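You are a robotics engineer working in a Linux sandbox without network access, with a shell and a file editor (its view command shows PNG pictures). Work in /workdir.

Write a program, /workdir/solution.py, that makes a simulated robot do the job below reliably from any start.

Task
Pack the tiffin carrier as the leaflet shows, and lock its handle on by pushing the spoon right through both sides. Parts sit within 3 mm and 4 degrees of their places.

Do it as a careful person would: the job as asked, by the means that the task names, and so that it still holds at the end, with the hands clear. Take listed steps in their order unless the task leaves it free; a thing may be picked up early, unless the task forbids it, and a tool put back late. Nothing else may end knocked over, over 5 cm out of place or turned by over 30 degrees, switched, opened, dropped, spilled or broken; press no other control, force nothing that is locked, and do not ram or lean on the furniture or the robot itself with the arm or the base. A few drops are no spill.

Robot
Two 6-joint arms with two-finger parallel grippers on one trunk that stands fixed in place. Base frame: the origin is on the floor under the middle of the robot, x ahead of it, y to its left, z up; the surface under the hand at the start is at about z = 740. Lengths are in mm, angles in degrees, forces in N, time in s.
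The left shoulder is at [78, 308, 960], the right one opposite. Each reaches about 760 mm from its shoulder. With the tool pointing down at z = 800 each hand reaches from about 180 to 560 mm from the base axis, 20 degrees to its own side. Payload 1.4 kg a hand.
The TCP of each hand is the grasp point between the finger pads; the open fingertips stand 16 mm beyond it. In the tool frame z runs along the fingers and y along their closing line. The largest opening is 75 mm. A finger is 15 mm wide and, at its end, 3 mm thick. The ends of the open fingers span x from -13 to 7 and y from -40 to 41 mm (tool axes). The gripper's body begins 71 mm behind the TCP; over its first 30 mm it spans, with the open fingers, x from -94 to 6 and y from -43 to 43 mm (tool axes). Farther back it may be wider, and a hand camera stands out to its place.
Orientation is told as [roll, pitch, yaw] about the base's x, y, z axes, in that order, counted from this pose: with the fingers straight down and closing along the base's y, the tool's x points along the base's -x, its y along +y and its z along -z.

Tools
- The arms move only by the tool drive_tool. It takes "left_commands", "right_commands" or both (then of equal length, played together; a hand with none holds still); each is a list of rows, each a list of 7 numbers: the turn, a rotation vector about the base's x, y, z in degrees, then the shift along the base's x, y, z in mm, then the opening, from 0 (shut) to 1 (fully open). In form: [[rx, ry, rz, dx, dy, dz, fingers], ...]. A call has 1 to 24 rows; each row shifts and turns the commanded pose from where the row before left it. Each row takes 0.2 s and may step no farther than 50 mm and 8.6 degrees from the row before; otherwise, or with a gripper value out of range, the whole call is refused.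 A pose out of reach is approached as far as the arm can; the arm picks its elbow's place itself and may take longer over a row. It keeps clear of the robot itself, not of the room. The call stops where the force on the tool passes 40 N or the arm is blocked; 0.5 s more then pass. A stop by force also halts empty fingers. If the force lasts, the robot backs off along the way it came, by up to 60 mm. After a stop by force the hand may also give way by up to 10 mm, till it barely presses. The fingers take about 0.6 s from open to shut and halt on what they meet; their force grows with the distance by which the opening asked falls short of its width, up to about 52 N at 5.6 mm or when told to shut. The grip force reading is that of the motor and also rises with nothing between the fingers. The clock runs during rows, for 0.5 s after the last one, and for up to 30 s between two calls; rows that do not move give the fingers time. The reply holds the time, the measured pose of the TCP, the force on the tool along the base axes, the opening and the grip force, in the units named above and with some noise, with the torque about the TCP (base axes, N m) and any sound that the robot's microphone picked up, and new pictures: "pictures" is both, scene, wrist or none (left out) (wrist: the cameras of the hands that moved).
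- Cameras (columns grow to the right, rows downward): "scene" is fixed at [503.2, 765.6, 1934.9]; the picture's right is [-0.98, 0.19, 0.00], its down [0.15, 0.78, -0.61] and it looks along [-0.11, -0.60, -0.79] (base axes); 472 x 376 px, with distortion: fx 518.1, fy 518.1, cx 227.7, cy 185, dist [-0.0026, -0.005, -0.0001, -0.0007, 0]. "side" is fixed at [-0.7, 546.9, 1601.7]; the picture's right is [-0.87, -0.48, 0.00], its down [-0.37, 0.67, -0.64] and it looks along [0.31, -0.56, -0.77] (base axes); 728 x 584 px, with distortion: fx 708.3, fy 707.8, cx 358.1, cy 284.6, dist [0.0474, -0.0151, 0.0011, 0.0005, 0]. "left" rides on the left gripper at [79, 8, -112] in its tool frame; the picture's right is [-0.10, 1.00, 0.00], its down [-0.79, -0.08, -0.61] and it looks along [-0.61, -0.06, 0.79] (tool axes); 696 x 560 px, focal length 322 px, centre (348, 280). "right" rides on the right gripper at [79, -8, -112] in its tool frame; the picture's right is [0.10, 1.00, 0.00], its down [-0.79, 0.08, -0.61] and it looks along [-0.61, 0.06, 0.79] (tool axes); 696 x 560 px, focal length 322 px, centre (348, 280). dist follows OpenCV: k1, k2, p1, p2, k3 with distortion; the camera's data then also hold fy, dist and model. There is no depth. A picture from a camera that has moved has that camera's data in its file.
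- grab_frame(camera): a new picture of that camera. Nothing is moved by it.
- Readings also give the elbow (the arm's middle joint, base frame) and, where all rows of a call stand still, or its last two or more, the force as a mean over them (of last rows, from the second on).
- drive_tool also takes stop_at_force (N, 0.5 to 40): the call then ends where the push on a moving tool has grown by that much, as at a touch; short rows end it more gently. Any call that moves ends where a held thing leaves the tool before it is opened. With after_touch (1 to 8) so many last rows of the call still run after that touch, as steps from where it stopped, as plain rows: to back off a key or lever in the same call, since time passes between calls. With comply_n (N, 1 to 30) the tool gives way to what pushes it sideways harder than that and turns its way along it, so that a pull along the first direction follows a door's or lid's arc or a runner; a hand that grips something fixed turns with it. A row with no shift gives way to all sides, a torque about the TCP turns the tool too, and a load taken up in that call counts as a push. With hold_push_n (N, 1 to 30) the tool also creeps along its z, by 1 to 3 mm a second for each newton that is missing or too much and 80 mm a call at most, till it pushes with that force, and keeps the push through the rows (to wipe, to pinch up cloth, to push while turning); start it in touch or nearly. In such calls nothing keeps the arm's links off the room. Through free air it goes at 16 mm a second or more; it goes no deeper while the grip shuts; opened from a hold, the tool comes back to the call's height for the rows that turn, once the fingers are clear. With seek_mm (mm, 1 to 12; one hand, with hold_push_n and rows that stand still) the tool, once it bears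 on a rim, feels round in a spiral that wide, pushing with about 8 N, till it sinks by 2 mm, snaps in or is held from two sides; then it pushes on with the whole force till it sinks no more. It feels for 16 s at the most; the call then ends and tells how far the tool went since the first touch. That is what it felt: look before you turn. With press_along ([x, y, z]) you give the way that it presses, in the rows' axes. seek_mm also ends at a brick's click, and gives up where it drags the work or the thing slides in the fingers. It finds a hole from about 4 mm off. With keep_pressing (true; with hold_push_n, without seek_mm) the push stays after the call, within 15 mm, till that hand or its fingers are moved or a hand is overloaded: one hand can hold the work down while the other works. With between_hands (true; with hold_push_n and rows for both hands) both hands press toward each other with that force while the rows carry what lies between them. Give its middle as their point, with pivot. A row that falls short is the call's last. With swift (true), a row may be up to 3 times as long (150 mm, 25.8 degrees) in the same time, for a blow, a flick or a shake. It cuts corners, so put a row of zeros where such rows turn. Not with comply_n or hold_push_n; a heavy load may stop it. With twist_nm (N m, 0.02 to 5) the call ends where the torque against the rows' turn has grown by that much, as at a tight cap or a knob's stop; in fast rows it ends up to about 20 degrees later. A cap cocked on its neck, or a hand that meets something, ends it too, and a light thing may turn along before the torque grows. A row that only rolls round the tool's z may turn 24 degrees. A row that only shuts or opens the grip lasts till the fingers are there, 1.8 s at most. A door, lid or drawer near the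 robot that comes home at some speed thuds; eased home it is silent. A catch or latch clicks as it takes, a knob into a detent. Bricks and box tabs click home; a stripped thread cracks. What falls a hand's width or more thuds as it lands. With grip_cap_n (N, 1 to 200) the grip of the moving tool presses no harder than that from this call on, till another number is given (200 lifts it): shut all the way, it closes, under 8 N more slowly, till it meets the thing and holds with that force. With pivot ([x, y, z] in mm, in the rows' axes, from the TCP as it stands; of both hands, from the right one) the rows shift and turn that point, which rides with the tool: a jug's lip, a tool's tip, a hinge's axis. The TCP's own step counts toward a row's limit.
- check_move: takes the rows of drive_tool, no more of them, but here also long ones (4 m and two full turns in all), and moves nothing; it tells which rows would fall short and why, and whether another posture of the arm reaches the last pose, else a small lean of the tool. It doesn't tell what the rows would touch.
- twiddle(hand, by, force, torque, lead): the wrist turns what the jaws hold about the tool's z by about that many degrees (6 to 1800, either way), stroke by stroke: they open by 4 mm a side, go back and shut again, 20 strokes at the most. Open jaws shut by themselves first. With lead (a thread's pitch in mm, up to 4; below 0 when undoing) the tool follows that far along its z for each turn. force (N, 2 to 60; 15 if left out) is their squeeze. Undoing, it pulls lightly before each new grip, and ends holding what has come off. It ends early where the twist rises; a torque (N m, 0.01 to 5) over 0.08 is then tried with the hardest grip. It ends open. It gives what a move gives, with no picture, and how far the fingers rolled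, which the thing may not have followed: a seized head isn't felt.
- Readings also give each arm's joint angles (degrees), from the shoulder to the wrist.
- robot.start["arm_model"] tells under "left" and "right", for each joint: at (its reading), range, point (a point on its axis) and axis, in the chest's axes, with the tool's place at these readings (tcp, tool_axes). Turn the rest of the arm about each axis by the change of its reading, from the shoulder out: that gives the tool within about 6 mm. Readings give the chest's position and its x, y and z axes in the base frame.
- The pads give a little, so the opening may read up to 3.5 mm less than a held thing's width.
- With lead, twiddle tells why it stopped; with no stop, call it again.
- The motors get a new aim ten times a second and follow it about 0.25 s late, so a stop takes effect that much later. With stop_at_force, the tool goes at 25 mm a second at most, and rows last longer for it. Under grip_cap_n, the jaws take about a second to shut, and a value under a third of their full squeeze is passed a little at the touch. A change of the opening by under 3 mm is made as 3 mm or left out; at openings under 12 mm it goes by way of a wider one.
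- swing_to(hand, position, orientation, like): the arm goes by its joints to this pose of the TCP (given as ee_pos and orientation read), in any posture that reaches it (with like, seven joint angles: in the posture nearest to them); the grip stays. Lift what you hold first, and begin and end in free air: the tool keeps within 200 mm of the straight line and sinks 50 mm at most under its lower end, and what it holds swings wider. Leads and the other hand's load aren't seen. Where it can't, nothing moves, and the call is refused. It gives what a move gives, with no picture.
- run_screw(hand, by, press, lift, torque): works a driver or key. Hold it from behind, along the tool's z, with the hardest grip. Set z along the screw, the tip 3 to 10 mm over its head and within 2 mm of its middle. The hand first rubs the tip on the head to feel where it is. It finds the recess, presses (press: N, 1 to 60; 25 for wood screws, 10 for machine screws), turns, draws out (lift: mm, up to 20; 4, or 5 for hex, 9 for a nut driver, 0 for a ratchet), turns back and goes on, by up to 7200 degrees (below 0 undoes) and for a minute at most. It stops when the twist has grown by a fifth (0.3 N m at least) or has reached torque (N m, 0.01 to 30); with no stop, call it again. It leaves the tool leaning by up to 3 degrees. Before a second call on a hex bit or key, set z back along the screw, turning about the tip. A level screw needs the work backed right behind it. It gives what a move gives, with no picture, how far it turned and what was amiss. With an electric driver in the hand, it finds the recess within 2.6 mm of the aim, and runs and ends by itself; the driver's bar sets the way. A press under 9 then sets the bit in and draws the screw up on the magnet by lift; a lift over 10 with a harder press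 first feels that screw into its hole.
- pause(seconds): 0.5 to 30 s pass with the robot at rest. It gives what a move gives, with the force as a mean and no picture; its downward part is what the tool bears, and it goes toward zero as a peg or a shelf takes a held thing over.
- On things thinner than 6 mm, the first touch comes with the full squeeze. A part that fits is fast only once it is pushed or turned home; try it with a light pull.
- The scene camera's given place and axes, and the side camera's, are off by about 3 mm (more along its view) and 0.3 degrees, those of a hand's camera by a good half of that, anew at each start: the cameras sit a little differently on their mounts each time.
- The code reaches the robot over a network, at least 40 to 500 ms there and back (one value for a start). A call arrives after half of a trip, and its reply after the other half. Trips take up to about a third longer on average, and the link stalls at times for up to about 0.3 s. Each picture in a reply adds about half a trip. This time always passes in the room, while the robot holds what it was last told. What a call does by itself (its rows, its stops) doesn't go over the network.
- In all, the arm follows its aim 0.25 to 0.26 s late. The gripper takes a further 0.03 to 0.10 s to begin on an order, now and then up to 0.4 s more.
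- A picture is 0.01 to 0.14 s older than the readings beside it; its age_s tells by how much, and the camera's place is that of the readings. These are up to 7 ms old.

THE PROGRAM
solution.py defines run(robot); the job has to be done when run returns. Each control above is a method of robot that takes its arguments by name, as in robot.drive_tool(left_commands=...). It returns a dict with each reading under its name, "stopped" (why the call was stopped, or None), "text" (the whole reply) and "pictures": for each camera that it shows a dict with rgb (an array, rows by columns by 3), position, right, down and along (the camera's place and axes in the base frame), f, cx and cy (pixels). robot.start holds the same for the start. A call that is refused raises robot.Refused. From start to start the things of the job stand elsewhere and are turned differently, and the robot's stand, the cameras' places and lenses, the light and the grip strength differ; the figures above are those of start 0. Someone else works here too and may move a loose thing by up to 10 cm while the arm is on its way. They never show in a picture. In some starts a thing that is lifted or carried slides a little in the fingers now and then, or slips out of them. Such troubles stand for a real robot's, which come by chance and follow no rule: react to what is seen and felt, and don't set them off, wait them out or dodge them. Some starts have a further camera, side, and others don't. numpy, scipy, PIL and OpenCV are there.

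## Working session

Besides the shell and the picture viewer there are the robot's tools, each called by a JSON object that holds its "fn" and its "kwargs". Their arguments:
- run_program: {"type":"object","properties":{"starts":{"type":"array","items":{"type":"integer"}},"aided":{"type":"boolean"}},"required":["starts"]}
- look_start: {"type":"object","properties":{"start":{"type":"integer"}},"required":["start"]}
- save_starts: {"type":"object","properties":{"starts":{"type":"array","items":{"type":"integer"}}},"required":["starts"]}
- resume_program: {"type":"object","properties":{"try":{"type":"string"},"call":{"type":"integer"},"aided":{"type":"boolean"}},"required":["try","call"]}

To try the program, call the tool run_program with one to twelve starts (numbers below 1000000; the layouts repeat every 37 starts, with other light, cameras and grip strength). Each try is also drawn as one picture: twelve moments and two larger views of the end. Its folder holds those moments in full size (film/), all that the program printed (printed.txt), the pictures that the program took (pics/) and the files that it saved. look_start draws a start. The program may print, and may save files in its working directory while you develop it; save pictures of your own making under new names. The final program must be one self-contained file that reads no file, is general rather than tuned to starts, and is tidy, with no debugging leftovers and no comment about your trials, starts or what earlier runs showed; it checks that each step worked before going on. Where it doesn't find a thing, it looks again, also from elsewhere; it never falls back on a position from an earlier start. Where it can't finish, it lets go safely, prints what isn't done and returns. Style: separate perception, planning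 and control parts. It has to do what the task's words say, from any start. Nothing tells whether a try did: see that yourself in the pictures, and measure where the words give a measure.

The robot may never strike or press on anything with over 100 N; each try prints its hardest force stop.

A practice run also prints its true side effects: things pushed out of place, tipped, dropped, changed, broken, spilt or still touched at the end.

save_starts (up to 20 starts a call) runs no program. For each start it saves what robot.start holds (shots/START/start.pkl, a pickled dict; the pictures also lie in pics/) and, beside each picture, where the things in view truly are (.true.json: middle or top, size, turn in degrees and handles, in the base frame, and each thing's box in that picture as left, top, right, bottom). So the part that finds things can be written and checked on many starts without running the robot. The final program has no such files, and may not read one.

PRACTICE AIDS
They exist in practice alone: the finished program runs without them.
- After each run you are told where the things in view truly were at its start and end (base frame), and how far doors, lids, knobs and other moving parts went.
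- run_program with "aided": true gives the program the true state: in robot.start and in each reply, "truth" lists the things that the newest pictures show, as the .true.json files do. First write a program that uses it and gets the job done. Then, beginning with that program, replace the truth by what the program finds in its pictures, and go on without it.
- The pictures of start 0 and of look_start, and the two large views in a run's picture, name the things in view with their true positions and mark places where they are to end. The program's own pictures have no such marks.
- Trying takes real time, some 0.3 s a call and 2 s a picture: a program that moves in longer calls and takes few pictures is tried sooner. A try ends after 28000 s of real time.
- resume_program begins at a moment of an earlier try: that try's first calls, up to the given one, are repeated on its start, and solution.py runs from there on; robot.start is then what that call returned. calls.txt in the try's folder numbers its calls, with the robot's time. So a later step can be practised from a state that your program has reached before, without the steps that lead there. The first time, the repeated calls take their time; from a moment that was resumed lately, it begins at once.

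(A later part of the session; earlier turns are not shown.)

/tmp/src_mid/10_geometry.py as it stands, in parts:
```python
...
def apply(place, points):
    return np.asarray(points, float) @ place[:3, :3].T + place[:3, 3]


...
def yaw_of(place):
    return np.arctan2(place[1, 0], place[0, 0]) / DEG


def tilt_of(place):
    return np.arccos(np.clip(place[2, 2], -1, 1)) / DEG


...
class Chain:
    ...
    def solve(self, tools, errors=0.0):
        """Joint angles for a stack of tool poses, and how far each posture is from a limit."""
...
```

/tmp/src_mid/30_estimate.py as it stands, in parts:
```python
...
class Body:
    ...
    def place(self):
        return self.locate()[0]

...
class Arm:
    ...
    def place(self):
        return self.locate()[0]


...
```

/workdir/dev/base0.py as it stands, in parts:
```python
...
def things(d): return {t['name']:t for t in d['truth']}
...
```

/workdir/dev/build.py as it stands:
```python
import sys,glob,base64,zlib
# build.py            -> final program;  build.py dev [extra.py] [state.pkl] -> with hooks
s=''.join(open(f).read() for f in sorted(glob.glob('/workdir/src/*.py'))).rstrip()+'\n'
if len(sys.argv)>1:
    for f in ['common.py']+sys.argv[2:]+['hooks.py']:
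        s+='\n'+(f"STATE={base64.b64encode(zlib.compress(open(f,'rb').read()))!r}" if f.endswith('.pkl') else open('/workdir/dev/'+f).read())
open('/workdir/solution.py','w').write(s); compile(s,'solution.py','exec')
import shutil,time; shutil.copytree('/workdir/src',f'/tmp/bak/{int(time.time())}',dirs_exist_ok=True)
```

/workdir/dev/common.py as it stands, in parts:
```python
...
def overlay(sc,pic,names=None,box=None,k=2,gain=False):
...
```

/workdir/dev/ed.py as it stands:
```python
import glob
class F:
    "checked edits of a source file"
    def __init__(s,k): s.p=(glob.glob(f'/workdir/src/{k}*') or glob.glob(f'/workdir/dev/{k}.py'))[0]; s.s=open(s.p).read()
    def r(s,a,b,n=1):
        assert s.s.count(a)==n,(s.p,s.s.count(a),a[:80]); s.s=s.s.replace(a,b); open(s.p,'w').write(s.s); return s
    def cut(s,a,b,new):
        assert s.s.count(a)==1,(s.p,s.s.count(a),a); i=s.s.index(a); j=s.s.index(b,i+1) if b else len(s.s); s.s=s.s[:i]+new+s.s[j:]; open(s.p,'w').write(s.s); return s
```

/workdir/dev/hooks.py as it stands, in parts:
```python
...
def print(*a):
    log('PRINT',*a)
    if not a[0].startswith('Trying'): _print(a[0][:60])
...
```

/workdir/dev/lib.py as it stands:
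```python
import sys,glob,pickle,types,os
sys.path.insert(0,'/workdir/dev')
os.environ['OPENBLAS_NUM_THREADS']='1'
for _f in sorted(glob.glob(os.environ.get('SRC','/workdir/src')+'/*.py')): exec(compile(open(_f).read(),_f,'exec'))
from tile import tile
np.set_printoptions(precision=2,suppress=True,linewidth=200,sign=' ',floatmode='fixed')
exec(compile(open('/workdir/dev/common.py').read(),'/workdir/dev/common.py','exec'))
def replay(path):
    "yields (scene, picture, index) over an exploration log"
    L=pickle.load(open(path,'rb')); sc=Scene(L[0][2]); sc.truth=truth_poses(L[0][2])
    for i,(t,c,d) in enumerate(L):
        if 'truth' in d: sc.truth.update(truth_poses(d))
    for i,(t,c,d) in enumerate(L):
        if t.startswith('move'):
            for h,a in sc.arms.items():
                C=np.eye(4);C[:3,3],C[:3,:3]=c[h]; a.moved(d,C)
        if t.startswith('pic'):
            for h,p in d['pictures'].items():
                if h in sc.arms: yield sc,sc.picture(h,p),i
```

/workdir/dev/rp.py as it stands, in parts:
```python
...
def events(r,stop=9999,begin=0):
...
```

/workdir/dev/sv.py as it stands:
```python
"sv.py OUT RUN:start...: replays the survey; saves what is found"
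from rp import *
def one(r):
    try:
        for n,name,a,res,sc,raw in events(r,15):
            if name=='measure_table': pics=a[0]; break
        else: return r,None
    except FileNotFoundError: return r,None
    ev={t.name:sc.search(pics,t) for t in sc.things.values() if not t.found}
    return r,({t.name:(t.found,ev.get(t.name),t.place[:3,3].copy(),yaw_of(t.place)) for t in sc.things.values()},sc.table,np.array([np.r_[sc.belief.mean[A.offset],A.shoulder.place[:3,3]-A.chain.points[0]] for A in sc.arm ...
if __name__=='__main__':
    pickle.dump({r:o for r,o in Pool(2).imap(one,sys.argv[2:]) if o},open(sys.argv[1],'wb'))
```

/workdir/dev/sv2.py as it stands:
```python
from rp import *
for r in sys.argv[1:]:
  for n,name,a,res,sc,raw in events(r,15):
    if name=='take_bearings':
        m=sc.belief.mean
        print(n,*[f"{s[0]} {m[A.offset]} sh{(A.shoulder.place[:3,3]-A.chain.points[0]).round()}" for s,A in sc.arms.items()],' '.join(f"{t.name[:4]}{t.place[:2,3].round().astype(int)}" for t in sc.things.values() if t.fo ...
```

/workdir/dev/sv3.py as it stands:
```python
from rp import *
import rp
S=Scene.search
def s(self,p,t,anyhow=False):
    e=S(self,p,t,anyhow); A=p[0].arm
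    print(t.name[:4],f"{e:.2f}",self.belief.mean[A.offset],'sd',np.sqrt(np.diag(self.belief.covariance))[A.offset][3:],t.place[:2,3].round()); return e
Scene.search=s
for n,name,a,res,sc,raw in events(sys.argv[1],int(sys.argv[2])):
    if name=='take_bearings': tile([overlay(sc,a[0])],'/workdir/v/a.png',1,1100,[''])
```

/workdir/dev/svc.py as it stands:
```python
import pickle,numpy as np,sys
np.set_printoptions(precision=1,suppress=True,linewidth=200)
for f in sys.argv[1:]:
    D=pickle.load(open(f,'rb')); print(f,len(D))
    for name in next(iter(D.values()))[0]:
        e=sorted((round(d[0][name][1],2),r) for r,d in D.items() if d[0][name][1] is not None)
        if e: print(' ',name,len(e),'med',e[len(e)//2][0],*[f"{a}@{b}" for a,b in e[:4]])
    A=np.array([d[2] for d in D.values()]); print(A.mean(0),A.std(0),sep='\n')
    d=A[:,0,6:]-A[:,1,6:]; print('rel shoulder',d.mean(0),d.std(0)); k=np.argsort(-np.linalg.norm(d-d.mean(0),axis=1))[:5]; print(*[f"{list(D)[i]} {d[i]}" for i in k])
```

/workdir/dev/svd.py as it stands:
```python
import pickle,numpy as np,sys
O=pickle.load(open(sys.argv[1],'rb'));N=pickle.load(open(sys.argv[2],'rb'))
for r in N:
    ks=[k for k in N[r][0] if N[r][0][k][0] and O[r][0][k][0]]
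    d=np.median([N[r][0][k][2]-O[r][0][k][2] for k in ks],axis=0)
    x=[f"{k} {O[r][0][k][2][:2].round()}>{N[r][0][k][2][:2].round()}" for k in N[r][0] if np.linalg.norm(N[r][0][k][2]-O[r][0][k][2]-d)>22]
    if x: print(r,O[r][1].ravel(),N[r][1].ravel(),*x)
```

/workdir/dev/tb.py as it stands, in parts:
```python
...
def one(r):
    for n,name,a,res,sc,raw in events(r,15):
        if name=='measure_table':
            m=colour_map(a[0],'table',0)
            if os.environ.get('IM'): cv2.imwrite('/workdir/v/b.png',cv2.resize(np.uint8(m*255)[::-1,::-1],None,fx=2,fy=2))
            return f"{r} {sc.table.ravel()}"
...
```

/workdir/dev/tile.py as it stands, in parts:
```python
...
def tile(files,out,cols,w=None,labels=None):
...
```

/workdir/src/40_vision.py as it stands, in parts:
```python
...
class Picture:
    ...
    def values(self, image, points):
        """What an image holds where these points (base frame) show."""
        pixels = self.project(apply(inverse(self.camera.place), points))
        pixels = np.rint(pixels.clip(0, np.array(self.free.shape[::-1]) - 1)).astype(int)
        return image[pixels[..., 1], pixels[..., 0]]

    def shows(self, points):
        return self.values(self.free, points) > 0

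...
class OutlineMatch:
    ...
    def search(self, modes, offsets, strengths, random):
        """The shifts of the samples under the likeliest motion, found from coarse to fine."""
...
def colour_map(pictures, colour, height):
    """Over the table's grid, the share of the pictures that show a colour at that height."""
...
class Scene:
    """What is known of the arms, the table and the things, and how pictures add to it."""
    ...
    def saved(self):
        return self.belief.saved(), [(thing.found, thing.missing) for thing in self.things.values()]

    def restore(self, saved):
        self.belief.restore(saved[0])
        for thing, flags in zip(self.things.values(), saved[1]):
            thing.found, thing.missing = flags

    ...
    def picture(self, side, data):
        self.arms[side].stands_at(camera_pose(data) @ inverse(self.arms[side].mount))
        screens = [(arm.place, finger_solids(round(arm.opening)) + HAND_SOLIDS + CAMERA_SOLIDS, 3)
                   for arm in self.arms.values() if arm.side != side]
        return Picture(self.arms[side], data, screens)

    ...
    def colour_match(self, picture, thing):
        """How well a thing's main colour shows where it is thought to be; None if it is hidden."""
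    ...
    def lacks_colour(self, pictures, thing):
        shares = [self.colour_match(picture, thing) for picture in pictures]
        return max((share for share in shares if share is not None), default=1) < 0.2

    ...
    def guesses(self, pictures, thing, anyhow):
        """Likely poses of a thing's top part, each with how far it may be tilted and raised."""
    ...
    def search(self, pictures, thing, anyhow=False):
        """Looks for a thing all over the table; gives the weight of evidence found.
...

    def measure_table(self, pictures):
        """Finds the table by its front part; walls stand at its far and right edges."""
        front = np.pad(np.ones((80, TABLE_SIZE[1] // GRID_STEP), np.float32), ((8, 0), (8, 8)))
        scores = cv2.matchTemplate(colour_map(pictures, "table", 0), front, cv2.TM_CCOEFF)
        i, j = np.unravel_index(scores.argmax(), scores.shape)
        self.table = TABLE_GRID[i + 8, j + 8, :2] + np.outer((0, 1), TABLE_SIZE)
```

```bash
cd /workdir/dev && python3 - <<'E'
from ed import F
f=F('40')
f.r('''    def lacks_colour(self, pictures, thing):
        shares = [self.colour_match(picture, thing) for picture in pictures]
        return max((share for share in shares if share is not None), default=1) < 0.2
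''','''    def lacks_colour(self, picture, thing):
        share = self.colour_match(picture, thing)
        return share is not None and share < 0.2

    def shows_colour(self, pictures, thing):
        return any((self.colour_match(picture, thing) or 0) > 0.2 for picture in pictures)
''').r("self.lacks_colour([picture], top)","self.lacks_colour(picture, top)").r("and not self.lacks_colour(views, top)","and self.shows_colour(views, top)")
E
cat > sv4.py <<'E'
"sv4.py RUN:start thing: guesses of the survey's search, and overlays"
from rp import *
for n,name,a,res,sc,raw in events(sys.argv[1],15):
    if name=='measure_table': pics=a[0]; break
T=Scene.track
for t in sc.things.values():
    if t.name.startswith(sys.argv[2]) and not t.found:
        for p,s in sc.guesses(pics,t,False): print('guess',p[:3,3].round(),round(yaw_of(p)))
        def tr(self,p,*a):
            m=T(self,p,*a); print(pics.index(p),m and round(m,2),a[0].place[:2,3].round(),round(yaw_of(a[0].place)),end='; '); return m
        Scene.track=tr
    if not t.found: sc.search(pics,t)
    Scene.track=T
tile([overlay(sc,p) for p in pics],'/workdir/v/a.png',3,560,['']*6)
if sys.argv[3:]: cv2.imwrite('/workdir/v/b.png',cv2.resize(np.uint8(colour_map(pics,sys.argv[3],float(sys.argv[4]))*255)[::-1,::-1],None,fx=2,fy=2))
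E
python3 sv4.py 21:97 leaf steel 16 | sed 's/\.00//g; s/  */ /g'; python3 sv2.py 22:109| sed 's/\.00//g; s/  */ /g' | cut -c1-220; grep -o "rice tin[^;]*" ../runs/022_start109/*.txt | head -3
```

```text
guess [762 -34 740] -100
guess [ 570 -517 740] 176
guess [ 612 -517 740] 176
guess [ 522 -511 740] 180
4 0.23 [758 -37] -100; 5 None [758 -37] -100; 1 0.45 [769 -33] -94; 3 None [769 -33] -94; 2 None [769 -33] -94; 0 0.48 [770 -33] -94; 5 0.58 [ 569 -510] -180; 1 0.56 [ 574 -516] -179; 3 0.19 [ 574 -516] -179; 4 0.31 [ 574 -516] -179; 0 0.23 [ 574 -516] -179; 2 None [ 574 -516] -179; 5 0.62 [ 614 -509] -180; 1 0.32 [ 617 -515] -179; 3 0.18 [ 617 -515] -179; 4 0.27 [ 617 -515] -179; 0 0.12 [ 617 -515] -179; 2 None [ 617 -515] -179; 1 0.7 [ 524 -518] -180; 5 0.13 [ 524 -518] -180; 3 0.01 [ 524 -518] -180; 0 0.35 [ 524 -518] -180; 4 None [ 524 -518] -180; 2 None [ 524 -518] -180; 3 l [ 0 0 0 0 0 0] sh[ 0 0 0] r [-0.36 -0.50 -0.67 -0.60 -0.03 -3.18] sh[-1 -2 5] bean[ 508 181] spin[ 314 -140] lid[ 296 15]
5 l [ 0 0 0 0 0 0] sh[ 0 0 0] r [-0.09 -0.78 -0.56 -0.27 0.07 -2.10] sh[-1 -2 4] bean[ 512 178] spin[ 313 -139] lid[ 298 15]
7 l [ 0 0 0 0 0 0] sh[ 0 0 0] r [-0.14 -0.61 -0.43 -0.45 -0.38 -2.51] sh[-2 -2 3] bean[ 508 181] spin[ 311 -139] lid[ 295 16]
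10 l [-0.08 -0.22 -0.40 -0.05 1.14 2.80] sh[ 0 -1 4] r [-0.44 -0.63 -0.42 -0.48 -0.44 -2.53] sh[-2 -1 2] rice[ 344 207] bean[ 511 181] spin[ 311 -139] lid[ 296 17]
12 l [ 0.33 -0.54 -0.22 0.27 1.13 3.51] sh[ 1 -0 2] r [-0.08 -0.63 -0.40 -0.51 -0.44 -2.55] sh[-2 -1 2] rice[ 340 208] bean[ 508 183] spin[ 310 -138] lid[ 294 17]
14 l [ 0.21 -0.63 -0.22 0.23 1.24 3.34] sh[ 1 -2 2] r [-0.14 -0.62 -0.40 -0.55 -0.44 -2.53] sh[-2 0 2] rice[ 341 208] bean[ 508 184] spin[ 310 -137] lid[ 294 18]
../runs/022_start109/log.txt:rice tin left 36 direct yaw 345 tilt 10 way [  0.0 -70.0  86.0] cpu 0.6
../runs/022_start109/log.txt:rice tin left 31 direct yaw 345 tilt 10 way [  0.0 -70.0  86.0] cpu 0.1
../runs/022_start109/log.txt:rice tin t 148.2
```

View /workdir/v/b.png

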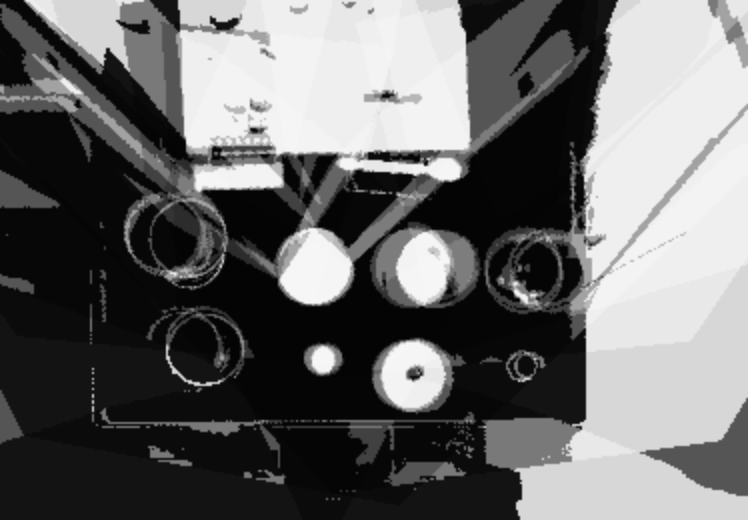

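```bash
cd /workdir/dev && python3 - <<'E'
from ed import F
f=F('40')
f.r('''    def chances(self, thing):
''','''    def over_table(self, spots):
        return ((spots > self.table[0] - 10) & (spots < self.table[1] + 10)).all(axis=-1)

    def chances(self, thing):
''').r("chances = ((spots > self.table[0] - 10) & (spots < self.table[1] + 10)).all(axis=-1) * 1.0","chances = self.over_table(spots) * 1.0").r('''        return guesses
''','''        return [(place, sway) for place, sway in guesses if self.over_table(place[:2, 3])]
''')
F('50').r("scene.table[0, 0] + 640","scene.table[1, 0] + 15")
E
python3 sv.py /tmp/new5.pkl $(cat /tmp/R);  python3 svc.py /tmp/new5.pkl;  python3 svd.py /tmp/old.pkl /tmp/new5.pkl | sed 's/\.//g; s/  */ /g'; grep -h -E "search" ../runs/0{21,22,24,26,30}_*/log.txt /dev/null | awk '$1>16' | wc -l;  grep -E "search" ../runs/0{21,22,24,26,30}_*/log.txt | sed -E 's/.*runs.0//; s/_start/:/; s/.log.txt: */ /; s/\.0\b//g; s/ +/ /g; s/search//' | awk '$2>16' | cut -c1-70 | paste - -
```

```text
/tmp/new5.pkl 68
  empty tin 68 med 1.7 0.68@30:131 0.75@24:113 0.78@22:106 0.8@21:94
  frame 68 med 1.74 0.45@24:113 0.67@30:136 0.72@24:114 0.78@24:106
  pickle cup 68 med 1.05 0@20:45 0.3@26:119 0.38@26:126 0.46@20:52
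  curd cup 68 med 0.94 0.2@24:113 0.26@24:91 0.33@30:136 0.34@30:133
  handle 68 med 1.05 0@24:113 0.26@22:92 0.28@24:92 0.29@30:129
  rest 68 med 1.37 0.31@26:126 0.51@20:52 0.54@24:113 0.95@20:45
  spoon 68 med 2.25 1.53@21:97 1.55@24:113 1.67@20:51 1.67@30:133
  leaflet 68 med 2.74 0.25@21:97 0.26@30:134 1.22@24:113 1.71@24:115
[[ 0.2 -0.2 -0.4 -0.8  0.5 -0.1 -2.2 -1.   1.2]
 [ 0.  -0.1 -0.5 -1.  -0.   0.1 -1.5 -0.2  2.5]]
[[0.7 0.7 0.4 1.7 1.2 2.6 5.6 2.  2.6]
 [0.8 0.3 0.5 2.4 1.3 2.4 5.6 2.5 1.3]]
rel shoulder [-0.7 -0.8 -1.3] [10.6  3.6  3. ]
24:113 [-10.5   4.5 -19.9] 20:45 [18.9  5.3 -3.1] 20:68 [-20.5  -1.3   0.3] 24:112 [18.4 -0.3  1.6] 21:91 [17.5  4.3 -1.2]
20:45 [ 213 -516 717 249] [ 216 -513 841 237] pickle cup [ 592 -431]>[0 0]
20:52 [ 252 -528 708 222] [ 249 -528 874 222] rest [0 0]>[ 604 -288]
20:68 [ 195 -579 831 174] [ 195 -576 820 174] pickle cup [487 60]>[ 442 -481]
21:101 [ 156 -519 780 228] [ 153 -516 778 234] rice tin [276 135]>[265 104]
21:97 [ 240 -447 729 312] [ 261 -420 886 330] leaflet [ 521 -552]>[770 -33]
22:106 [ 159 -531 594 222] [ 162 -528 787 222] rice tin [270 120]>[284 150]
22:109 [ 189 -417 858 339] [ 210 -423 835 327] rice tin [330 183]>[340 212] frame [0 0]>[450 3]
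24:106 [ 162 -531 570 222] [ 162 -528 787 222] rice tin [270 118]>[282 151]
24:111 [ 222 -423 708 327] [ 222 -420 847 330] leaflet [717 -89]>[715 -31]
24:113 [ 189 -501 672 270] [ 180 -459 805 291] rice tin [351 137]>[292 169] bean tin [527 83]>[472 140] spinach tin [ 306 -293]>[ 305 -262] lid [320 -35]>[284 -5] pickle cup [ 457 -432]>[ 472 -376] curd cup [ 558 -362]>[ 562 -296] handle [550 192]>[0 0] leaflet [ 714 -178]>[ 697 -186]
30:129 [ 156 -423 690 324] [ 162 -423 787 327] lid [ 422 -159]>[257 75]
30:134 [ 219 -660 897 387] [ 261 -423 886 327] rest [0 0]>[ 634 -131] spoon [0 0]>[ 638 -143] leaflet [0 0]>[769 -36]
30:138 [ 153 -522 663 228] [ 153 -522 778 228] rice tin [277 128]>[265 103]
61
21:102 418  handle 3 0.00 [ 396 59 838] 35 ('handle', [403, -4, 756], 	21:102 425  handle 6 0.00 [ 396 58 838] 35 ('handle', [403, -4, 756], 
21:102 432  handle 3 0.00 [ 396 58 838] 35 ('handle', [403, -4, 756], 	21:102 439  handle 6 0.00 [ 396 58 838] 35 ('handle', [403, -4, 756], 
21:102 446  handle 3 0.18 [ 537 -176 740] 127 ('handle', [403, -4, 756	21:102 457  handle 3 0.00 [ 537 -176 740] 127 ('handle', [403, -4, 756
21:102 464  handle 6 0.00 [ 537 -176 740] 127 ('handle', [403, -4, 756	21:103 286  curd cup 3 0.44 [ 468 -397 740] 0 ('curd cup', [480, -376,
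21:92 44  rice tin 3 0.00 [ 316 81 831] 86 ('rice tin', [243, 106, 775	21:92 51  rice tin 6 0.00 [ 316 81 830] 86 ('rice tin', [243, 106, 775
21:92 58  rice tin 3 0.00 [ 316 81 830] 86 ('rice tin', [243, 106, 775	21:92 65  rice tin 6 0.00 [ 316 81 831] 86 ('rice tin', [243, 106, 775
21:92 72  rice tin 3 0.00 [ 316 81 831] 86 ('rice tin', [243, 106, 775	21:92 79  rice tin 6 0.00 [ 316 81 831] 86 ('rice tin', [243, 106, 775
21:92 86  rice tin 3 0.00 [ 316 81 831] 86 ('rice tin', [243, 106, 775	21:92 93  rice tin 6 0.00 [ 316 82 831] 86 ('rice tin', [243, 106, 775
21:92 100  rice tin 3 0.00 [ 316 82 831] 86 ('rice tin', [243, 106, 77	21:92 107  rice tin 6 0.00 [ 316 82 830] 86 ('rice tin', [243, 106, 77
21:98 135  bean tin 3 1.66 [ 484 64 740] 0 ('bean tin', [481, 73, 762]	22:106 59  frame 3 0.42 [ 416 -131 740] -101 ('frame', [420, -127, 846
22:106 552  spoon 3 0.54 [ 567 -232 744] -81 ('spoon', [399, -179, 935	22:108 120  bean tin 3 1.52 [ 467 199 740] 0 ('bean tin', [448, 208, 7
22:109 96  spinach tin 3 1.18 [ 302 -115 740] 0 ('spinach tin', [299, 	22:91 249  curd cup 3 0.20 [ 547 -404 740] 0 ('curd cup', [530, -421, 
22:91 259  curd cup 3 0.20 [ 547 -405 740] 0 ('curd cup', [530, -421, 	22:91 269  curd cup 3 0.18 [ 547 -404 740] 0 ('curd cup', [530, -421, 
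22:91 279  curd cup 3 0.15 [ 546 -405 740] 0 ('curd cup', [530, -421, 	22:91 293  curd cup 3 0.30 [ 546 -405 740] 0 ('curd cup', [530, -421, 
22:91 303  curd cup 3 0.21 [ 546 -405 740] 0 ('curd cup', [530, -421, 	22:91 316  curd cup 3 0.21 [ 546 -404 740] 0 ('curd cup', [530, -421, 
22:91 326  curd cup 3 0.18 [ 546 -404 740] 0 ('curd cup', [530, -421, 	22:91 336  curd cup 3 0.20 [ 546 -405 740] 0 ('curd cup', [530, -421, 
22:92 22  handle 3 0.30 [ 645 246 740] 151 ('handle', [656, 233, 774],	22:98 25  frame 3 0.92 [ 459 -136 740] -82 ('frame', [459, -128, 846],
22:99 250  curd cup 3 0.20 [ 620 -369 740] 0 ('curd cup', [633, -373, 	22:99 316  handle 3 0.62 [ 647 180 740] 162 ('handle', [662, 177, 774]
24:106 26  rice tin 3 0.55 [ 279 151 742] 0 ('rice tin', [282, 155, 76	24:106 175  empty tin 3 1.18 [ 469 -269 750] -1 ('empty tin', [466, -2
24:106 218  spoon 3 1.11 [ 519 -236 762] -73 ('spoon', [520, -235, 766	24:107 57  frame 3 0.45 [ 476 -171 740] -93 ('frame', [465, -172, 846]
24:111 253  curd cup 3 0.69 [ 421 -330 740] 0 ('curd cup', [411, -329,	24:112 156  empty tin 3 1.15 [ 292 -150 740] 0 ('empty tin', [292, -15
24:113 198  empty tin 3 0.92 [ 375 -263 740] 0 ('empty tin', [386, -24	24:115 26  rice tin 3 0.53 [ 317 260 740] 0 ('rice tin', [333, 256, 76
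24:91 217  curd cup 3 0.21 [ 542 -410 740] 0 ('curd cup', [528, -427, 	24:98 194  pickle cup 3 1.00 [ 412 -315 740] 0 ('pickle cup', [412, -3
26:118 29  rice tin 3 1.03 [256 -13 740] 0 None	26:119 82  spinach tin 3 0.51 [ 287 -230 740] 0 None
26:125 108  spinach tin 3 1.12 [ 367 -389 740] 0 None	26:126 59  frame 3 0.89 [531 -95 740] -133 None
26:126 383  spoon 3 0.18 [ 672 -312 740] -90 None	30:129 57  lid 3 0.89 [ 255 74 740] 0 None
30:129 184  pickle cup 3 0.85 [ 464 -362 740] 0 None	30:134 21  spoon 3 0.00 [ 0 0 0] 0 None
30:134 28  spoon 6 0.00 [ 0 0 0] 0 None	30:134 58  spoon 3 0.00 [ 0 0 0] 0 None
30:134 65  spoon 6 0.38 [ 608 86 800] 100 None	30:134 336  handle 3 0.67 [ 610 104 740] 91 None
30:134 451  spoon 3 0.42 [ 633 -107 761] -72 None	30:137 180  pickle cup 3 0.42 [ 519 -437 740] 0 None
30:139 147  bean tin 3 1.76 [ 493 105 740] 0 None	
```

```bash
cd /workdir/dev && python3 sv2.py 24:113| sed 's/\.00//g; s/  */ /g' | cut -c1-220; python3 sv3.py 24:113 7 | sed 's/\.00//g; s/  */ /g' | tail -n +17 | head -50
```

```text
3 l [ 0 0 0 0 0 0] sh[ 0 0 0] r [-0.11 -0.10 -0.28 1.09 -1.43 0.46] sh[ 0 -1 5] rice[ 308 125] bean[ 497 113] spin[ 307 -273] lid[302 -17]
5 l [ 0 0 0 0 0 0] sh[ 0 0 0] r [ 0.03 0.15 -0.31 0.86 -1.51 1.17] sh[-0 -1 5] rice[ 313 126] bean[ 502 112] spin[ 308 -272] lid[306 -16]
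7 l [ 0 0 0 0 0 0] sh[ 0 0 0] r [-0.05 0.12 -0.24 1.08 -1.68 1.08] sh[-0 -1 4] rice[ 311 126] bean[ 500 112] spin[ 306 -272] lid[303 -16]
10 l [ 0.15 -0.46 -0.41 -0.14 0.13 0.94] sh[-4 -0 4] r [-0.96 -0.07 -0.17 1.06 -1.73 1.06] sh[ 3 -0 3] rice[ 321 123] bean[ 510 107] spin[ 309 -275] lid[311 -19]
12 l [ 5.48 -2.69 0.24 1.52 1.41 11.33] sh[-9 12 -1] r [ 3.61 -0.21 -0.01 1.03 -1.82 0.59] sh[ 10 -14 4] rice[ 292 132] bean[ 482 133] spin[ 314 -267] lid[293 -12]
14 l [ 3.92 -3.61 0.62 1.88 1.66 8.90] sh[-6 4 -7] r [ 2.77 -0.13 -0.04 1.08 -1.85 0.69] sh[ 7 -6 4] rice[ 292 157] bean[ 470 126] spin[ 303 -275] lid[282 -18]
```

```bash
cd /workdir/dev && python3 - <<'E'
from ed import F
f=F('40')
f.r('''    def take_bearings(self, picture):
''','''    def seek_landmark(self, picture, thing):
        """Searches a single picture, which is only trusted if it shows most of the thing."""
        start = self.saved()
        evidence = self.search([picture], thing)
        if picture.shows(apply(thing.place, thing.shape.outline[:, :3])).mean() > 0.7:
            return evidence
        self.restore(start)
        return 0

    def take_bearings(self, picture):
''').r("self.search([picture], self.things[name])","self.seek_landmark(picture, self.things[name])").r('''            evidence = sum(self.search([picture], thing) for thing in in_turn)
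            trials.append((evidence, self.saved()))
''','''            evidence = sum(self.seek_landmark(picture, thing) for thing in in_turn)
            change = (self.belief.mean - mean)[offset]
            surprise = change @ np.linalg.solve(doubts[offset, offset], change)
            trials.append((evidence - 0.03 * surprise, self.saved()))
''').r('''        doubts = self.belief.covariance.copy()
''','''        (mean, doubts, _), offset = self.belief.saved(), picture.arm.offset
''')
F('sv').r("    try:\n        for n,name,a,res,sc,raw in events(r,15):\n","    try:\n        for n,name,a,res,sc,raw in events(r,15):\n            if n<3: sc.random=np.random.default_rng(int(os.environ.get('SEED',0)))\n")
E
python3 sv.py /tmp/new6.pkl $(cat /tmp/R);  python3 svc.py /tmp/new6.pkl;  python3 svd.py /tmp/new4.pkl /tmp/new6.pkl | sed 's/\.//g; s/  */ /g'; SEED=1 python3 sv.py /tmp/new7.pkl $(cat /tmp/R); python3 svd.py /tmp/new6.pkl /tmp/new7.pkl | sed 's/\.//g; s/  */ /g';
```

```text
/tmp/new6.pkl 68
  empty tin 68 med 1.7 0.67@30:131 0.78@22:106 0.82@21:94 0.85@21:104
  frame 68 med 1.74 0.67@30:136 0.71@24:114 0.78@24:106 0.8@30:138
  pickle cup 68 med 1.05 0@20:45 0.29@26:119 0.38@26:126 0.46@20:52
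  curd cup 68 med 0.93 0.26@24:91 0.33@30:136 0.35@21:91 0.38@22:91
  handle 68 med 1.08 0.23@30:129 0.26@22:92 0.3@24:92 0.33@21:92
  rest 68 med 1.36 0.31@26:126 0.51@20:52 0.94@20:45 0.97@21:97
  spoon 68 med 2.25 1.63@20:51 1.7@26:119 1.71@21:97 1.72@30:133
  leaflet 68 med 2.74 0.25@21:97 1.68@24:115 2.11@24:108 2.21@30:134
[[ 0.1 -0.2 -0.5 -0.8  0.4 -0.2 -2.4 -1.1  1.3]
 [ 0.  -0.2 -0.5 -1.  -0.   0.1 -1.1 -0.   2.3]]
[[0.7 0.3 0.4 1.6 1.2 2.4 5.1 2.2 1.6]
 [0.8 0.3 0.5 2.4 1.3 2.4 5.3 2.3 1.2]]
rel shoulder [-1.3 -1.  -1. ] [10.   3.5  2. ]
20:45 [21.6  4.5 -3.1] 24:112 [19.3 -1.   1.5] 21:91 [17.5  4.3 -1.2] 20:68 [-20.5  -1.3   0.3] 22:105 [-20.3   0.   -2.5]
21:97 [ 258 -420 883 330] [ 258 -420 883 330] leaflet [ 570 -519]>[766 -25]
22:106 [ 156 -528 781 222] [ 162 -528 787 222] rice tin [ 526 -414]>[284 150]
24:106 [ 159 -528 784 222] [ 162 -528 787 222] rice tin [ 524 -418]>[282 151] empty tin [0 0]>[ 526 -414]
30:129 [ 156 -420 781 330] [ 162 -420 787 330] lid [ 414 -148]>[257 75]
Still running in the background as job /tmp/bash_jobs.1000/145081a95070 (pid 12918).
```

```bash
cd /workdir/dev && cat > sr.py <<'E'
"sr.py RUN:start:lastcall ...: replays the later searches"
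from rp import *
def one(x):
    r,last=x.rsplit(':',1); out=[]
    for n,name,a,res,sc,raw in events(r,int(last)):
        if name=='search' and n>16: out.append(f"{n} {a[1].name} {res:.2f} {a[1].place[:3,3].round().astype(int)} t{tilt_of(a[1].place):.0f}")
    return r+' '+'; '.join(out)
if __name__=='__main__':
    for o in Pool(2).imap(one,sys.argv[1:]): print(o,flush=True)
E
sleep 60; cat /tmp/bash_jobs.1000/145081a95070/stdout | tail -n +19; cat /tmp/bash_jobs.1000/145081a95070/rc; timeout 500 python3 sr.py 21:92:44 21:98:135 22:106:59 22:108:120 22:109:96 22:98:25 24:106:218 24:107:57 24:111:253 24:112:156 24:113:198 24:115:26 24:91:217 24:98:194 26:118:29 26:119:82 26:125:108 26:126:383 30:129:184 30:137:180 30:139:147
```

```text
30:129 [ 156 -420 781 330] [ 162 -420 787 330] lid [ 414 -148]>[257 75]
21:92 44 rice tin 0.26 [ 234  112  740] t0
21:98 135 bean tin 1.65 [ 483   64  740] t0
22:106 59 frame 0.42 [ 415 -135  740] t0
22:108 120 bean tin 1.53 [ 449  210  740] t0
22:109 96 spinach tin 1.19 [ 298 -102  740] t0
22:98 25 frame 0.89 [ 457 -135  740] t0
24:106 26 rice tin 0.51 [ 282  152  740] t0; 175 empty tin 1.16 [ 471 -267  751] t14; 218 spoon 0.58 [ 523 -229  756] t0
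24:107 57 frame 0.45 [ 474 -176  740] t0
24:111 253 curd cup 0.69 [ 416 -315  740] t0
24:112 156 empty tin 1.14 [ 291 -147  740] t0
24:113 198 empty tin 0.92 [ 374 -244  740] t0
24:115 26 rice tin 0.55 [ 319  258  740] t0
24:91 217 curd cup 0.20 [ 478 -449  740] t0
24:98 194 pickle cup 1.00 [ 410 -313  740] t0
26:118 29 rice tin 1.03 [255 -13 740] t0
26:119 82 spinach tin 0.52 [ 304 -233  740] t0
26:125 108 spinach tin 1.11 [ 366 -391  740] t0
26:126 59 frame 0.90 [531 -96 740] t0; 383 spoon 0.44 [ 600 -322  763] t16
30:129 57 lid 0.88 [ 258   75  740] t0; 184 pickle cup 0.86 [ 466 -361  740] t0
30:137 180 pickle cup 0.41 [ 523 -430  740] t0
30:139 147 bean tin 1.76 [ 479  135  740] t0cat: /tmp/bash_jobs.1000/145081a95070/rc: No such file or directory
```

```bash
cd /workdir/dev && tail -n +19 /tmp/bash_jobs.1000/145081a95070/stdout; python3 svc.py /tmp/new7.pkl | cut -c1-150; W=200 ./lg 24:106 218 218 search; W=200 ./lg 24:91 200 230 "search|PRINT|curd"; ./lq 30:139 140 152 | cut -c1-150; python3 view.py 24:91 3 500 213,curd,90,0,0,10 215,curd,90,0,0,10 217,curd,90,0,0,10
```

```text
30:129 [ 156 -420 781 330] [ 162 -420 787 330] lid [ 414 -148]>[257 75]
/tmp/new7.pkl 68
  empty tin 68 med 1.71 0.67@30:131 0.79@22:106 0.82@21:94 0.85@21:104
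  frame 68 med 1.73 0.67@30:136 0.74@24:114 0.78@24:106 0.81@30:138
  pickle cup 68 med 1.05 0@20:45 0.27@26:119 0.37@26:126 0.46@20:52
  curd cup 68 med 0.93 0.28@24:91 0.32@30:136 0.36@22:91 0.37@21:91
  handle 68 med 1.06 0.19@30:129 0.25@22:92 0.27@24:92 0.28@21:92
  rest 68 med 1.37 0.27@26:126 0.71@20:52 0.97@20:45 0.98@21:97
  spoon 68 med 2.26 1.66@20:51 1.66@26:119 1.7@30:133 1.72@21:97
  leaflet 68 med 2.74 0.44@30:134 0.88@21:97 1.7@24:115 2.21@24:108
[[ 0.1 -0.2 -0.4 -0.8  0.4 -0.2 -2.3 -1.   1.3]
 [-0.  -0.2 -0.5 -1.  -0.   0.1 -1.4  0.   2.3]]
[[0.7 0.4 0.3 1.6 1.2 2.4 5.2 2.1 1.7]
 [0.7 0.3 0.5 2.4 1.3 2.4 5.6 2.3 1.3]]
rel shoulder [-0.9 -1.  -1. ] [10.4  3.6  2. ]
20:68 [-24.   -1.7   0.3] 22:105 [-21.    0.3  -3.3] 26:119 [17.5  6.6  1.1] 24:112 [18.4 -0.6  1.8] 21:91 [17.2  4.8 -1.1]
218 search spoon 3 1.11 [519 -236 762] -73 ('spoon' [520 -235 766] -75 16 [736 795])
201 look r curd 41 spoo 63
201 curd c est [154.2 271.8 13.2] tilt 0 true [151.9 271.2 13] tilt 0 z [0 26] fr [395 -141] 55
203 look r curd 38 spoo 70
203 curd c est [154.1 271.7 13.2] tilt 0 true [151.9 271.2 13] tilt 0 z [0 26] fr [395 -141] 55
205 look r curd 51
205 curd c est [154.1 271.6 13.2] tilt 0 true [151.9 271.2 13] tilt 0 z [0 26] fr [395 -141] 55
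210 PRINT Trying again: the right hand lost its hold.
215 look r fram 63 rice 62 spin 70 bean 73 empt 82 pick 72 curd? 49 rest 75 spoo 75 leaf 86
217 search curd cup 3 0.21 [542 -410 740] 0 ('curd cup' [528 -427 753] 12 0 [740 766])
217 PLAN curd cup right 30 direct yaw 180 tilt 36 way [0 0 50] cpu 0.1
220 look r curd 45 spoo 75
220 curd c est [158.6 273.3 13] tilt 0 true [158 273 13] tilt 0 z [0 26] fr [395 -141] 55
222 look r curd 40 spoo 80
222 curd c est [158.5 273.2 13] tilt 0 true [158 273 13] tilt 0 z [0 26] fr [395 -141] 55
224 look r curd 50
224 curd c est [158.5 273.2 13] tilt 0 true [158 273 13] tilt 0 z [0 26] fr [395 -141] 55
228 look r curd 53 leaf 55
228 curd c est [156.8 276.9 42.9] tilt 1 true [157.3 277.4 42] tilt 1 z [29 56] fr [395 -141] 55
228 PLAN curd cup right 23 direct yaw 180 tilt 36 way [0 0 50] cpu 0
230 look r curd 52 fram 72 empt 61 hand 58 spoo 78
230 curd c est [-24.7 0.2 194.5] tilt 0.2 true [-24.4 -0 194] tilt 0 z [181 207] fr [395 -141] 55
140 slide l[-0.1 -0.7 -0.1]
140 PRINT Trying again: the bean tin is not where it was. 141 fingers l 75 -> 74.6 0 142 travel l[3 -0.3 3.2]
143 look l lid 80 fram 62 empt 58 curd 60 pick 53 hand 46  144 travel l[-0.5 1.6 1.2]
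145 look l lid 73 fram 66 empt 52 hand 59 spoo 78  146 travel l[1.7 1.6 0.9]
147 look l lid 79 fram 62 empt 58 pick 48 hand 56 spoo 74  147 search bean tin 3 1.76 [493 105 740] 0 None
147 PLAN bean tin right 34 direct yaw 155 t40 way [0 -70 16] 148 travel l[1.4 0.3 0.2] 149 fingers r 21 -> 20.8 0 150 travel r[1.2 -1.4 -1.5]
151 look r hand 63  e [-225.3 -117.7 0] t0 152 slide r[1.1 -1.2 -1.9] 
```

View /workdir/v/a.png

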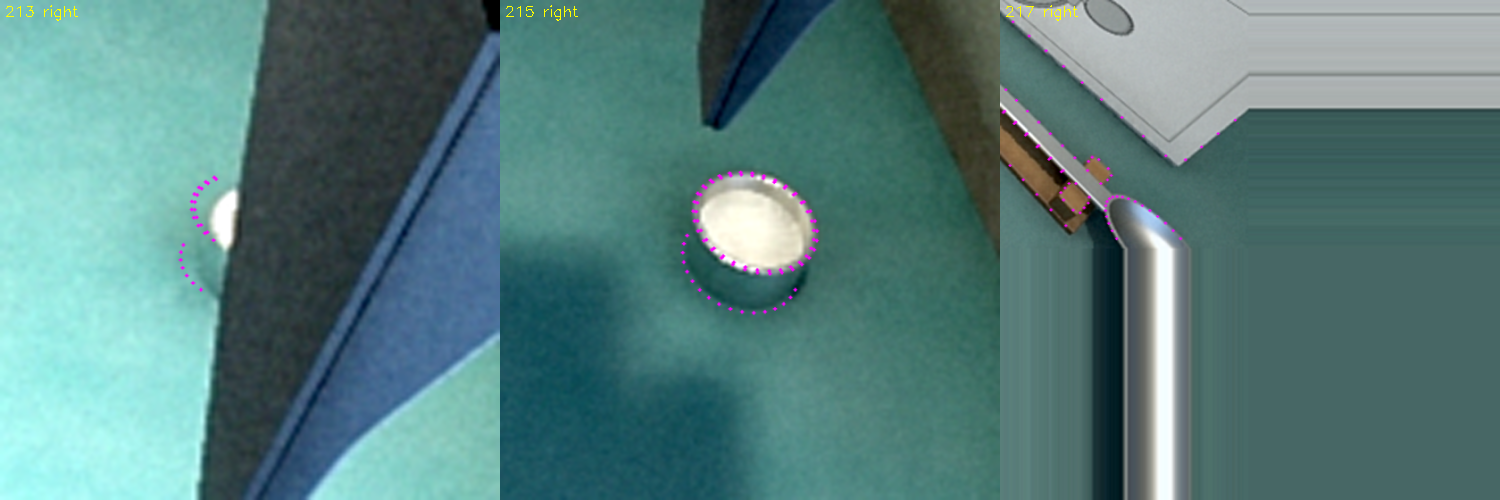

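```bash
cd /workdir/dev && SRC=/tmp/src_old python3 sr.py 24:106:218 24:91:217; cat > sr2.py <<'E'
"sr2.py RUN:start:call: the guesses of one search"
from rp import *
r,last=sys.argv[1].rsplit(':',1); last=int(last); S=Scene.search; N=[0]
def s(self,pics,t,anyhow=False):
    if N[0]>=last:
        H,C,T=Scene.home_in,Scene.shows_colour,Scene.track; rows=[]
        def h(self,p,t,pl): rows.append([f"{pl[:3,3].round().astype(int)} y{yaw_of(pl):.0f} t{tilt_of(pl):.0f}",[],None]); H(self,p,t,pl)
        def tr(self,p,t):
            m=T(self,p,t); rows[-1][1].append(m); pl=t.place; rows[-1][2]=f"{pl[:3,3].round().astype(int)} y{yaw_of(pl):.0f} t{tilt_of(pl):.0f} col{[None if c is None else round(float(c),1) for c in (self.colour_match(q,t) for q in pics)]}"; return m
        Scene.home_in,Scene.track=h,tr; e=S(self,pics,t,anyhow); Scene.home_in,Scene.track=H,T
        print(len(rows),'guesses')
        for a,m,b in sorted(rows,key=lambda x:-sum(v-.3 for v in x[1] if v))[:5]: print(a,[v and round(float(v),2) for v in m],b)
        tile([overlay(self,p) for p in pics],'/workdir/v/a.png',3,560,['']*7)
        return e
    return S(self,pics,t,anyhow)
Scene.search=s
for n,name,a,res,sc,raw in events(r,last): N[0]=n
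print(*[f"{t.name[:4]}{t.place[:2,3].round().astype(int)}" for t in sc.things.values()])
E
python3 sr2.py 24:106:218 > /tmp/o1 & python3 sr2.py 24:91:217; wait; cat /tmp/o1
```

```text
24:106 26 rice tin 0.56 [ 279  151  742] t1; 175 empty tin 1.19 [ 469 -269  750] t13; 218 spoon 1.14 [ 519 -236  761] t16
24:91 217 curd cup 0.18 [ 542 -410  740] t0
22 guesses
[ 471 -315  752] y0 t14 [0.46, 0.26, 0.47] [ 469 -316  748] y-1 t20 col[1.0, 1.0, 0.7]
[ 477 -450  740] y0 t0 [0.5, None, None] [ 478 -449  740] y0 t0 col[None, 1.0, None]
[ 471 -315  752] y-1 t14 [0.46, 0.28, 0.36] [ 471 -316  746] y2 t19 col[1.0, 0.9, 0.8]
[ 468 -444  752] y1 t14 [0.47, None, None] [ 476 -449  743] y-0 t4 col[None, 1.0, None]
[ 468 -444  752] y0 t14 [0.47, None, None] [ 476 -446  745] y0 t3 col[None, 1.0, None]
rice[ 397 -141] bean[ 396 -140] spin[ 397 -140] lid[267 -40] empt[ 397 -139] fram[ 397 -141] pick[-1126 -1574] curd[ 478 -449] hand[ 407   81] rest[ 499 -238] spoo[ 496 -251] leaf[ 683 -135]
49 guesses
[ 508 -231  774] y-87 t13 [0.58, 0.59, 0.32] [ 523 -229  756] y-87 t0 col[1.0, 1.0, 1.0]
[ 508 -231  774] y-89 t13 [0.58, 0.59, 0.31] [ 523 -229  756] y-87 t0 col[1.0, 1.0, 1.0]
[ 514 -233  768] y-88 t14 [0.58, 0.59, 0.31] [ 523 -229  756] y-87 t0 col[1.0, 1.0, 1.0]
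[ 514 -233  768] y-87 t14 [0.58, 0.59, 0.31] [ 523 -229  756] y-87 t0 col[1.0, 1.0, 1.0]
[ 523 -233  756] y-88 t0 [0.58, 0.59, 0.31] [ 523 -229  756] y-87 t0 col[1.0, 1.0, 1.0]
rice[ 391 -119] bean[ 390 -119] spin[ 390 -118] lid[292 -14] empt[ 390 -118] fram[ 391 -119] pick[ 0  0] curd[ 398 -305] hand[ 504  161] rest[ 523 -200] spoo[ 523 -229] leaf[ 667 -106]
```

```bash
cd /workdir/dev && python3 - <<'E'
from ed import F
F('rp').r("        yield n,name,un(a),res,sc,raw.get(n)\n","        yield n,name,un(a),res,sc,raw.get(n)\n        if name=='search' and n<17 and a[1][1]=='frame' and int(r[0])<31: sc.search(un(a[0]),sc.things['pickle cup'])\n")
E
python3 sr.py 24:106:218 24:91:217; cd ..; awk 'length>100' src/*.py; python3 dev/build.py dev && timeout 400 python3 dev/mock.py 21 5
```

```text
24:106 26 rice tin 0.51 [ 281  151  740] t0; 175 empty tin 1.21 [ 468 -269  750] t13; 218 spoon 1.14 [ 518 -237  761] t16
24:91 217 curd cup 0.20 [ 538 -420  740] t0
21 cpu2 sim52 p14 fr:r20  lid, handle, spoon.Stopped: the rice tin would not go into its place. Not done:
5 cpu3 sim80 p22 li:l20 fr:l28  lid, handle, spoon.Stopped: the rice tin would not go into its place. Not done:
```

```bash
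cd /workdir && cat dev/mock.py | cut -c1-220
```

```text
"mock.py [layouts]: runs the built solution.py against ideal joints, with sight replaced by the layout's true places"
import sys,os,pickle,time,io,contextlib
os.environ['OPENBLAS_NUM_THREADS']='1'
sys.path.insert(0,'/workdir/dev')
from multiprocessing import Pool
def one(s):
    import plan0
    os.makedirs(f'/tmp/mock/{s}',exist_ok=True); os.chdir(f'/tmp/mock/{s}')
    g={'__name__':'sol'}; exec(compile(open('/workdir/solution.py').read(),'/workdir/solution.py','exec'),g); G=type('G',(),g); np=g['np']
    ref=plan0.setup(s); st=pickle.load(open(f'/workdir/shots/{s}/start.pkl','rb')); Scene=g['Scene']; box={}
    class R:
        start=st; Refused=type('Refused',(Exception,),{}); T={h:g['read_pose'](st,h) for h in ('left','right')}; t=0; pics=0
        def drive_tool(r,**kw):
            d=dict(stopped=None,text='time: 0')
            for h in r.T:
                rows=kw.get(h+'_commands')
                if not rows: continue
                assert len(rows)<=24
                for x in rows:
                    assert np.linalg.norm(x[:3])<8.6 and np.linalg.norm(x[3:6])<50 and 0<=x[6]<=1
                    T=g['pose'](turn=x[:3])@r.T[h]; T[:3,3]=r.T[h][:3,3]+x[3:6]; r.T[h]=T
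                r.t+=.5+.2*len(rows); T=box.pop('to',r.T[h]) if len(rows)<=24 and np.allclose(r.T[h],box.get('cmd',0),atol=.3) else r.T[h]
                d.update({h+'_ee_pos':T[:3,3],h+'_orientation':g['Rotation'].from_matrix((T@g['FINGERS_DOWN'])[:3,:3]).as_euler('xyz',degrees=True),h+'_gripper_width':x[6]*75 or box.get('w',0),h+'_contact_force':[0,0,0],
            return d
        def swing_to(r,hand,position,orientation,like):
            d={'stopped':None,'text':'time: 0',hand+'_ee_pos':position,hand+'_orientation':orientation,hand+'_gripper_width':box.get('o'+hand,75)}; r.T[hand]=g['read_pose'](d,hand); return d
        def grab_frame(r,camera): r.pics+=1; return dict(text='',stopped=None,pictures={camera:st['pictures'][camera]})
    def search(sc,pics,t,*a,**k):
        if t.name not in box: t.restart(ref.things[t.name].place,np.zeros(6)); box[t.name]=1
        t.found=True; t.missing=False; return 1
    Scene.search=search; Scene.calibrate=Scene.keep=lambda *a:None; Scene.track=lambda *a:1.0
    Scene.measure_table=lambda sc,p:setattr(sc,'table',ref.table)
    Scene.picture=lambda sc,side,data:g['Picture'](sc.arms[side],data,[])
    ra=g['Arm'].readings_at
    def readings_at(a,tools): a.belief.mean[a.play]=0; q=ra(a,tools); box['to']=a.chain.forward(q[-1])[0]; return q
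    g['Arm'].readings_at=readings_at
    dr=g['Hand'].drive
    def drive(h,c,**k): box['cmd']=h.arm.chain.forward(c[-1])[0]; box.setdefault('to',h.arm.chain.forward(h.arm.joints)[0]); return dr(h,c,**k)
    g['Hand'].drive=drive
    pk=g['pick']
    def pick(h,t,p): box['w']=g['HOLDS'][t.name].width; return pk(h,t,p)
    g['pick']=pick
    pc=g['plan_carry']
    def plan_carry(*a):
        try: return pc(*a)
        except g['Trouble'] as e: raise RuntimeError(str(e))
    g['plan_carry']=plan_carry
    r=R(); o=io.StringIO(); t0=time.time()
    with contextlib.redirect_stdout(o): g['run'](r)
    L=open('log.txt').read().split('\n'); pl=[l.split() for l in L if ' PLAN ' in l]
    pl=[(w[2][:2],w[w.index('left' if 'left' in w else 'right'):]) for w in pl]
    return f"{s} cpu{time.time()-t0:.0f} sim{r.t:.0f} p{r.pics} "+' '.join(f"{n}:{w[0][0]}{w[1]}{'>'*(w[2]=='via')}" for n,w in pl[::2])+' '+('|'.join(l[10:] for l in L if 'PRINT' in l and 'is packed' not in l)+o.getvalu
if __name__=='__main__':
    for r in Pool(2,maxtasksperchild=1).imap(one,[int(a) for a in sys.argv[1:]] or range(37)): print(r,flush=True)
```

```bash
cd /workdir && sed -i 's/Scene.search=search; /Scene.search=Scene.seek_landmark=search; /' dev/mock.py && timeout 400 python3 dev/mock.py 21 5
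```

```text
21 cpu19 sim501 p145 fr:r20 ri:l35 sp:r27 be:l31 em:r20 pi:r61> pi:r32 cu:r31 li:r19 ha:r38 sp:r28 
5 cpu17 sim520 p145 li:r24 fr:l28 ri:l29 sp:r26 be:l24 em:r21 pi:r36 cu:r43 li:r26 ha:l27 sp:r42 
```

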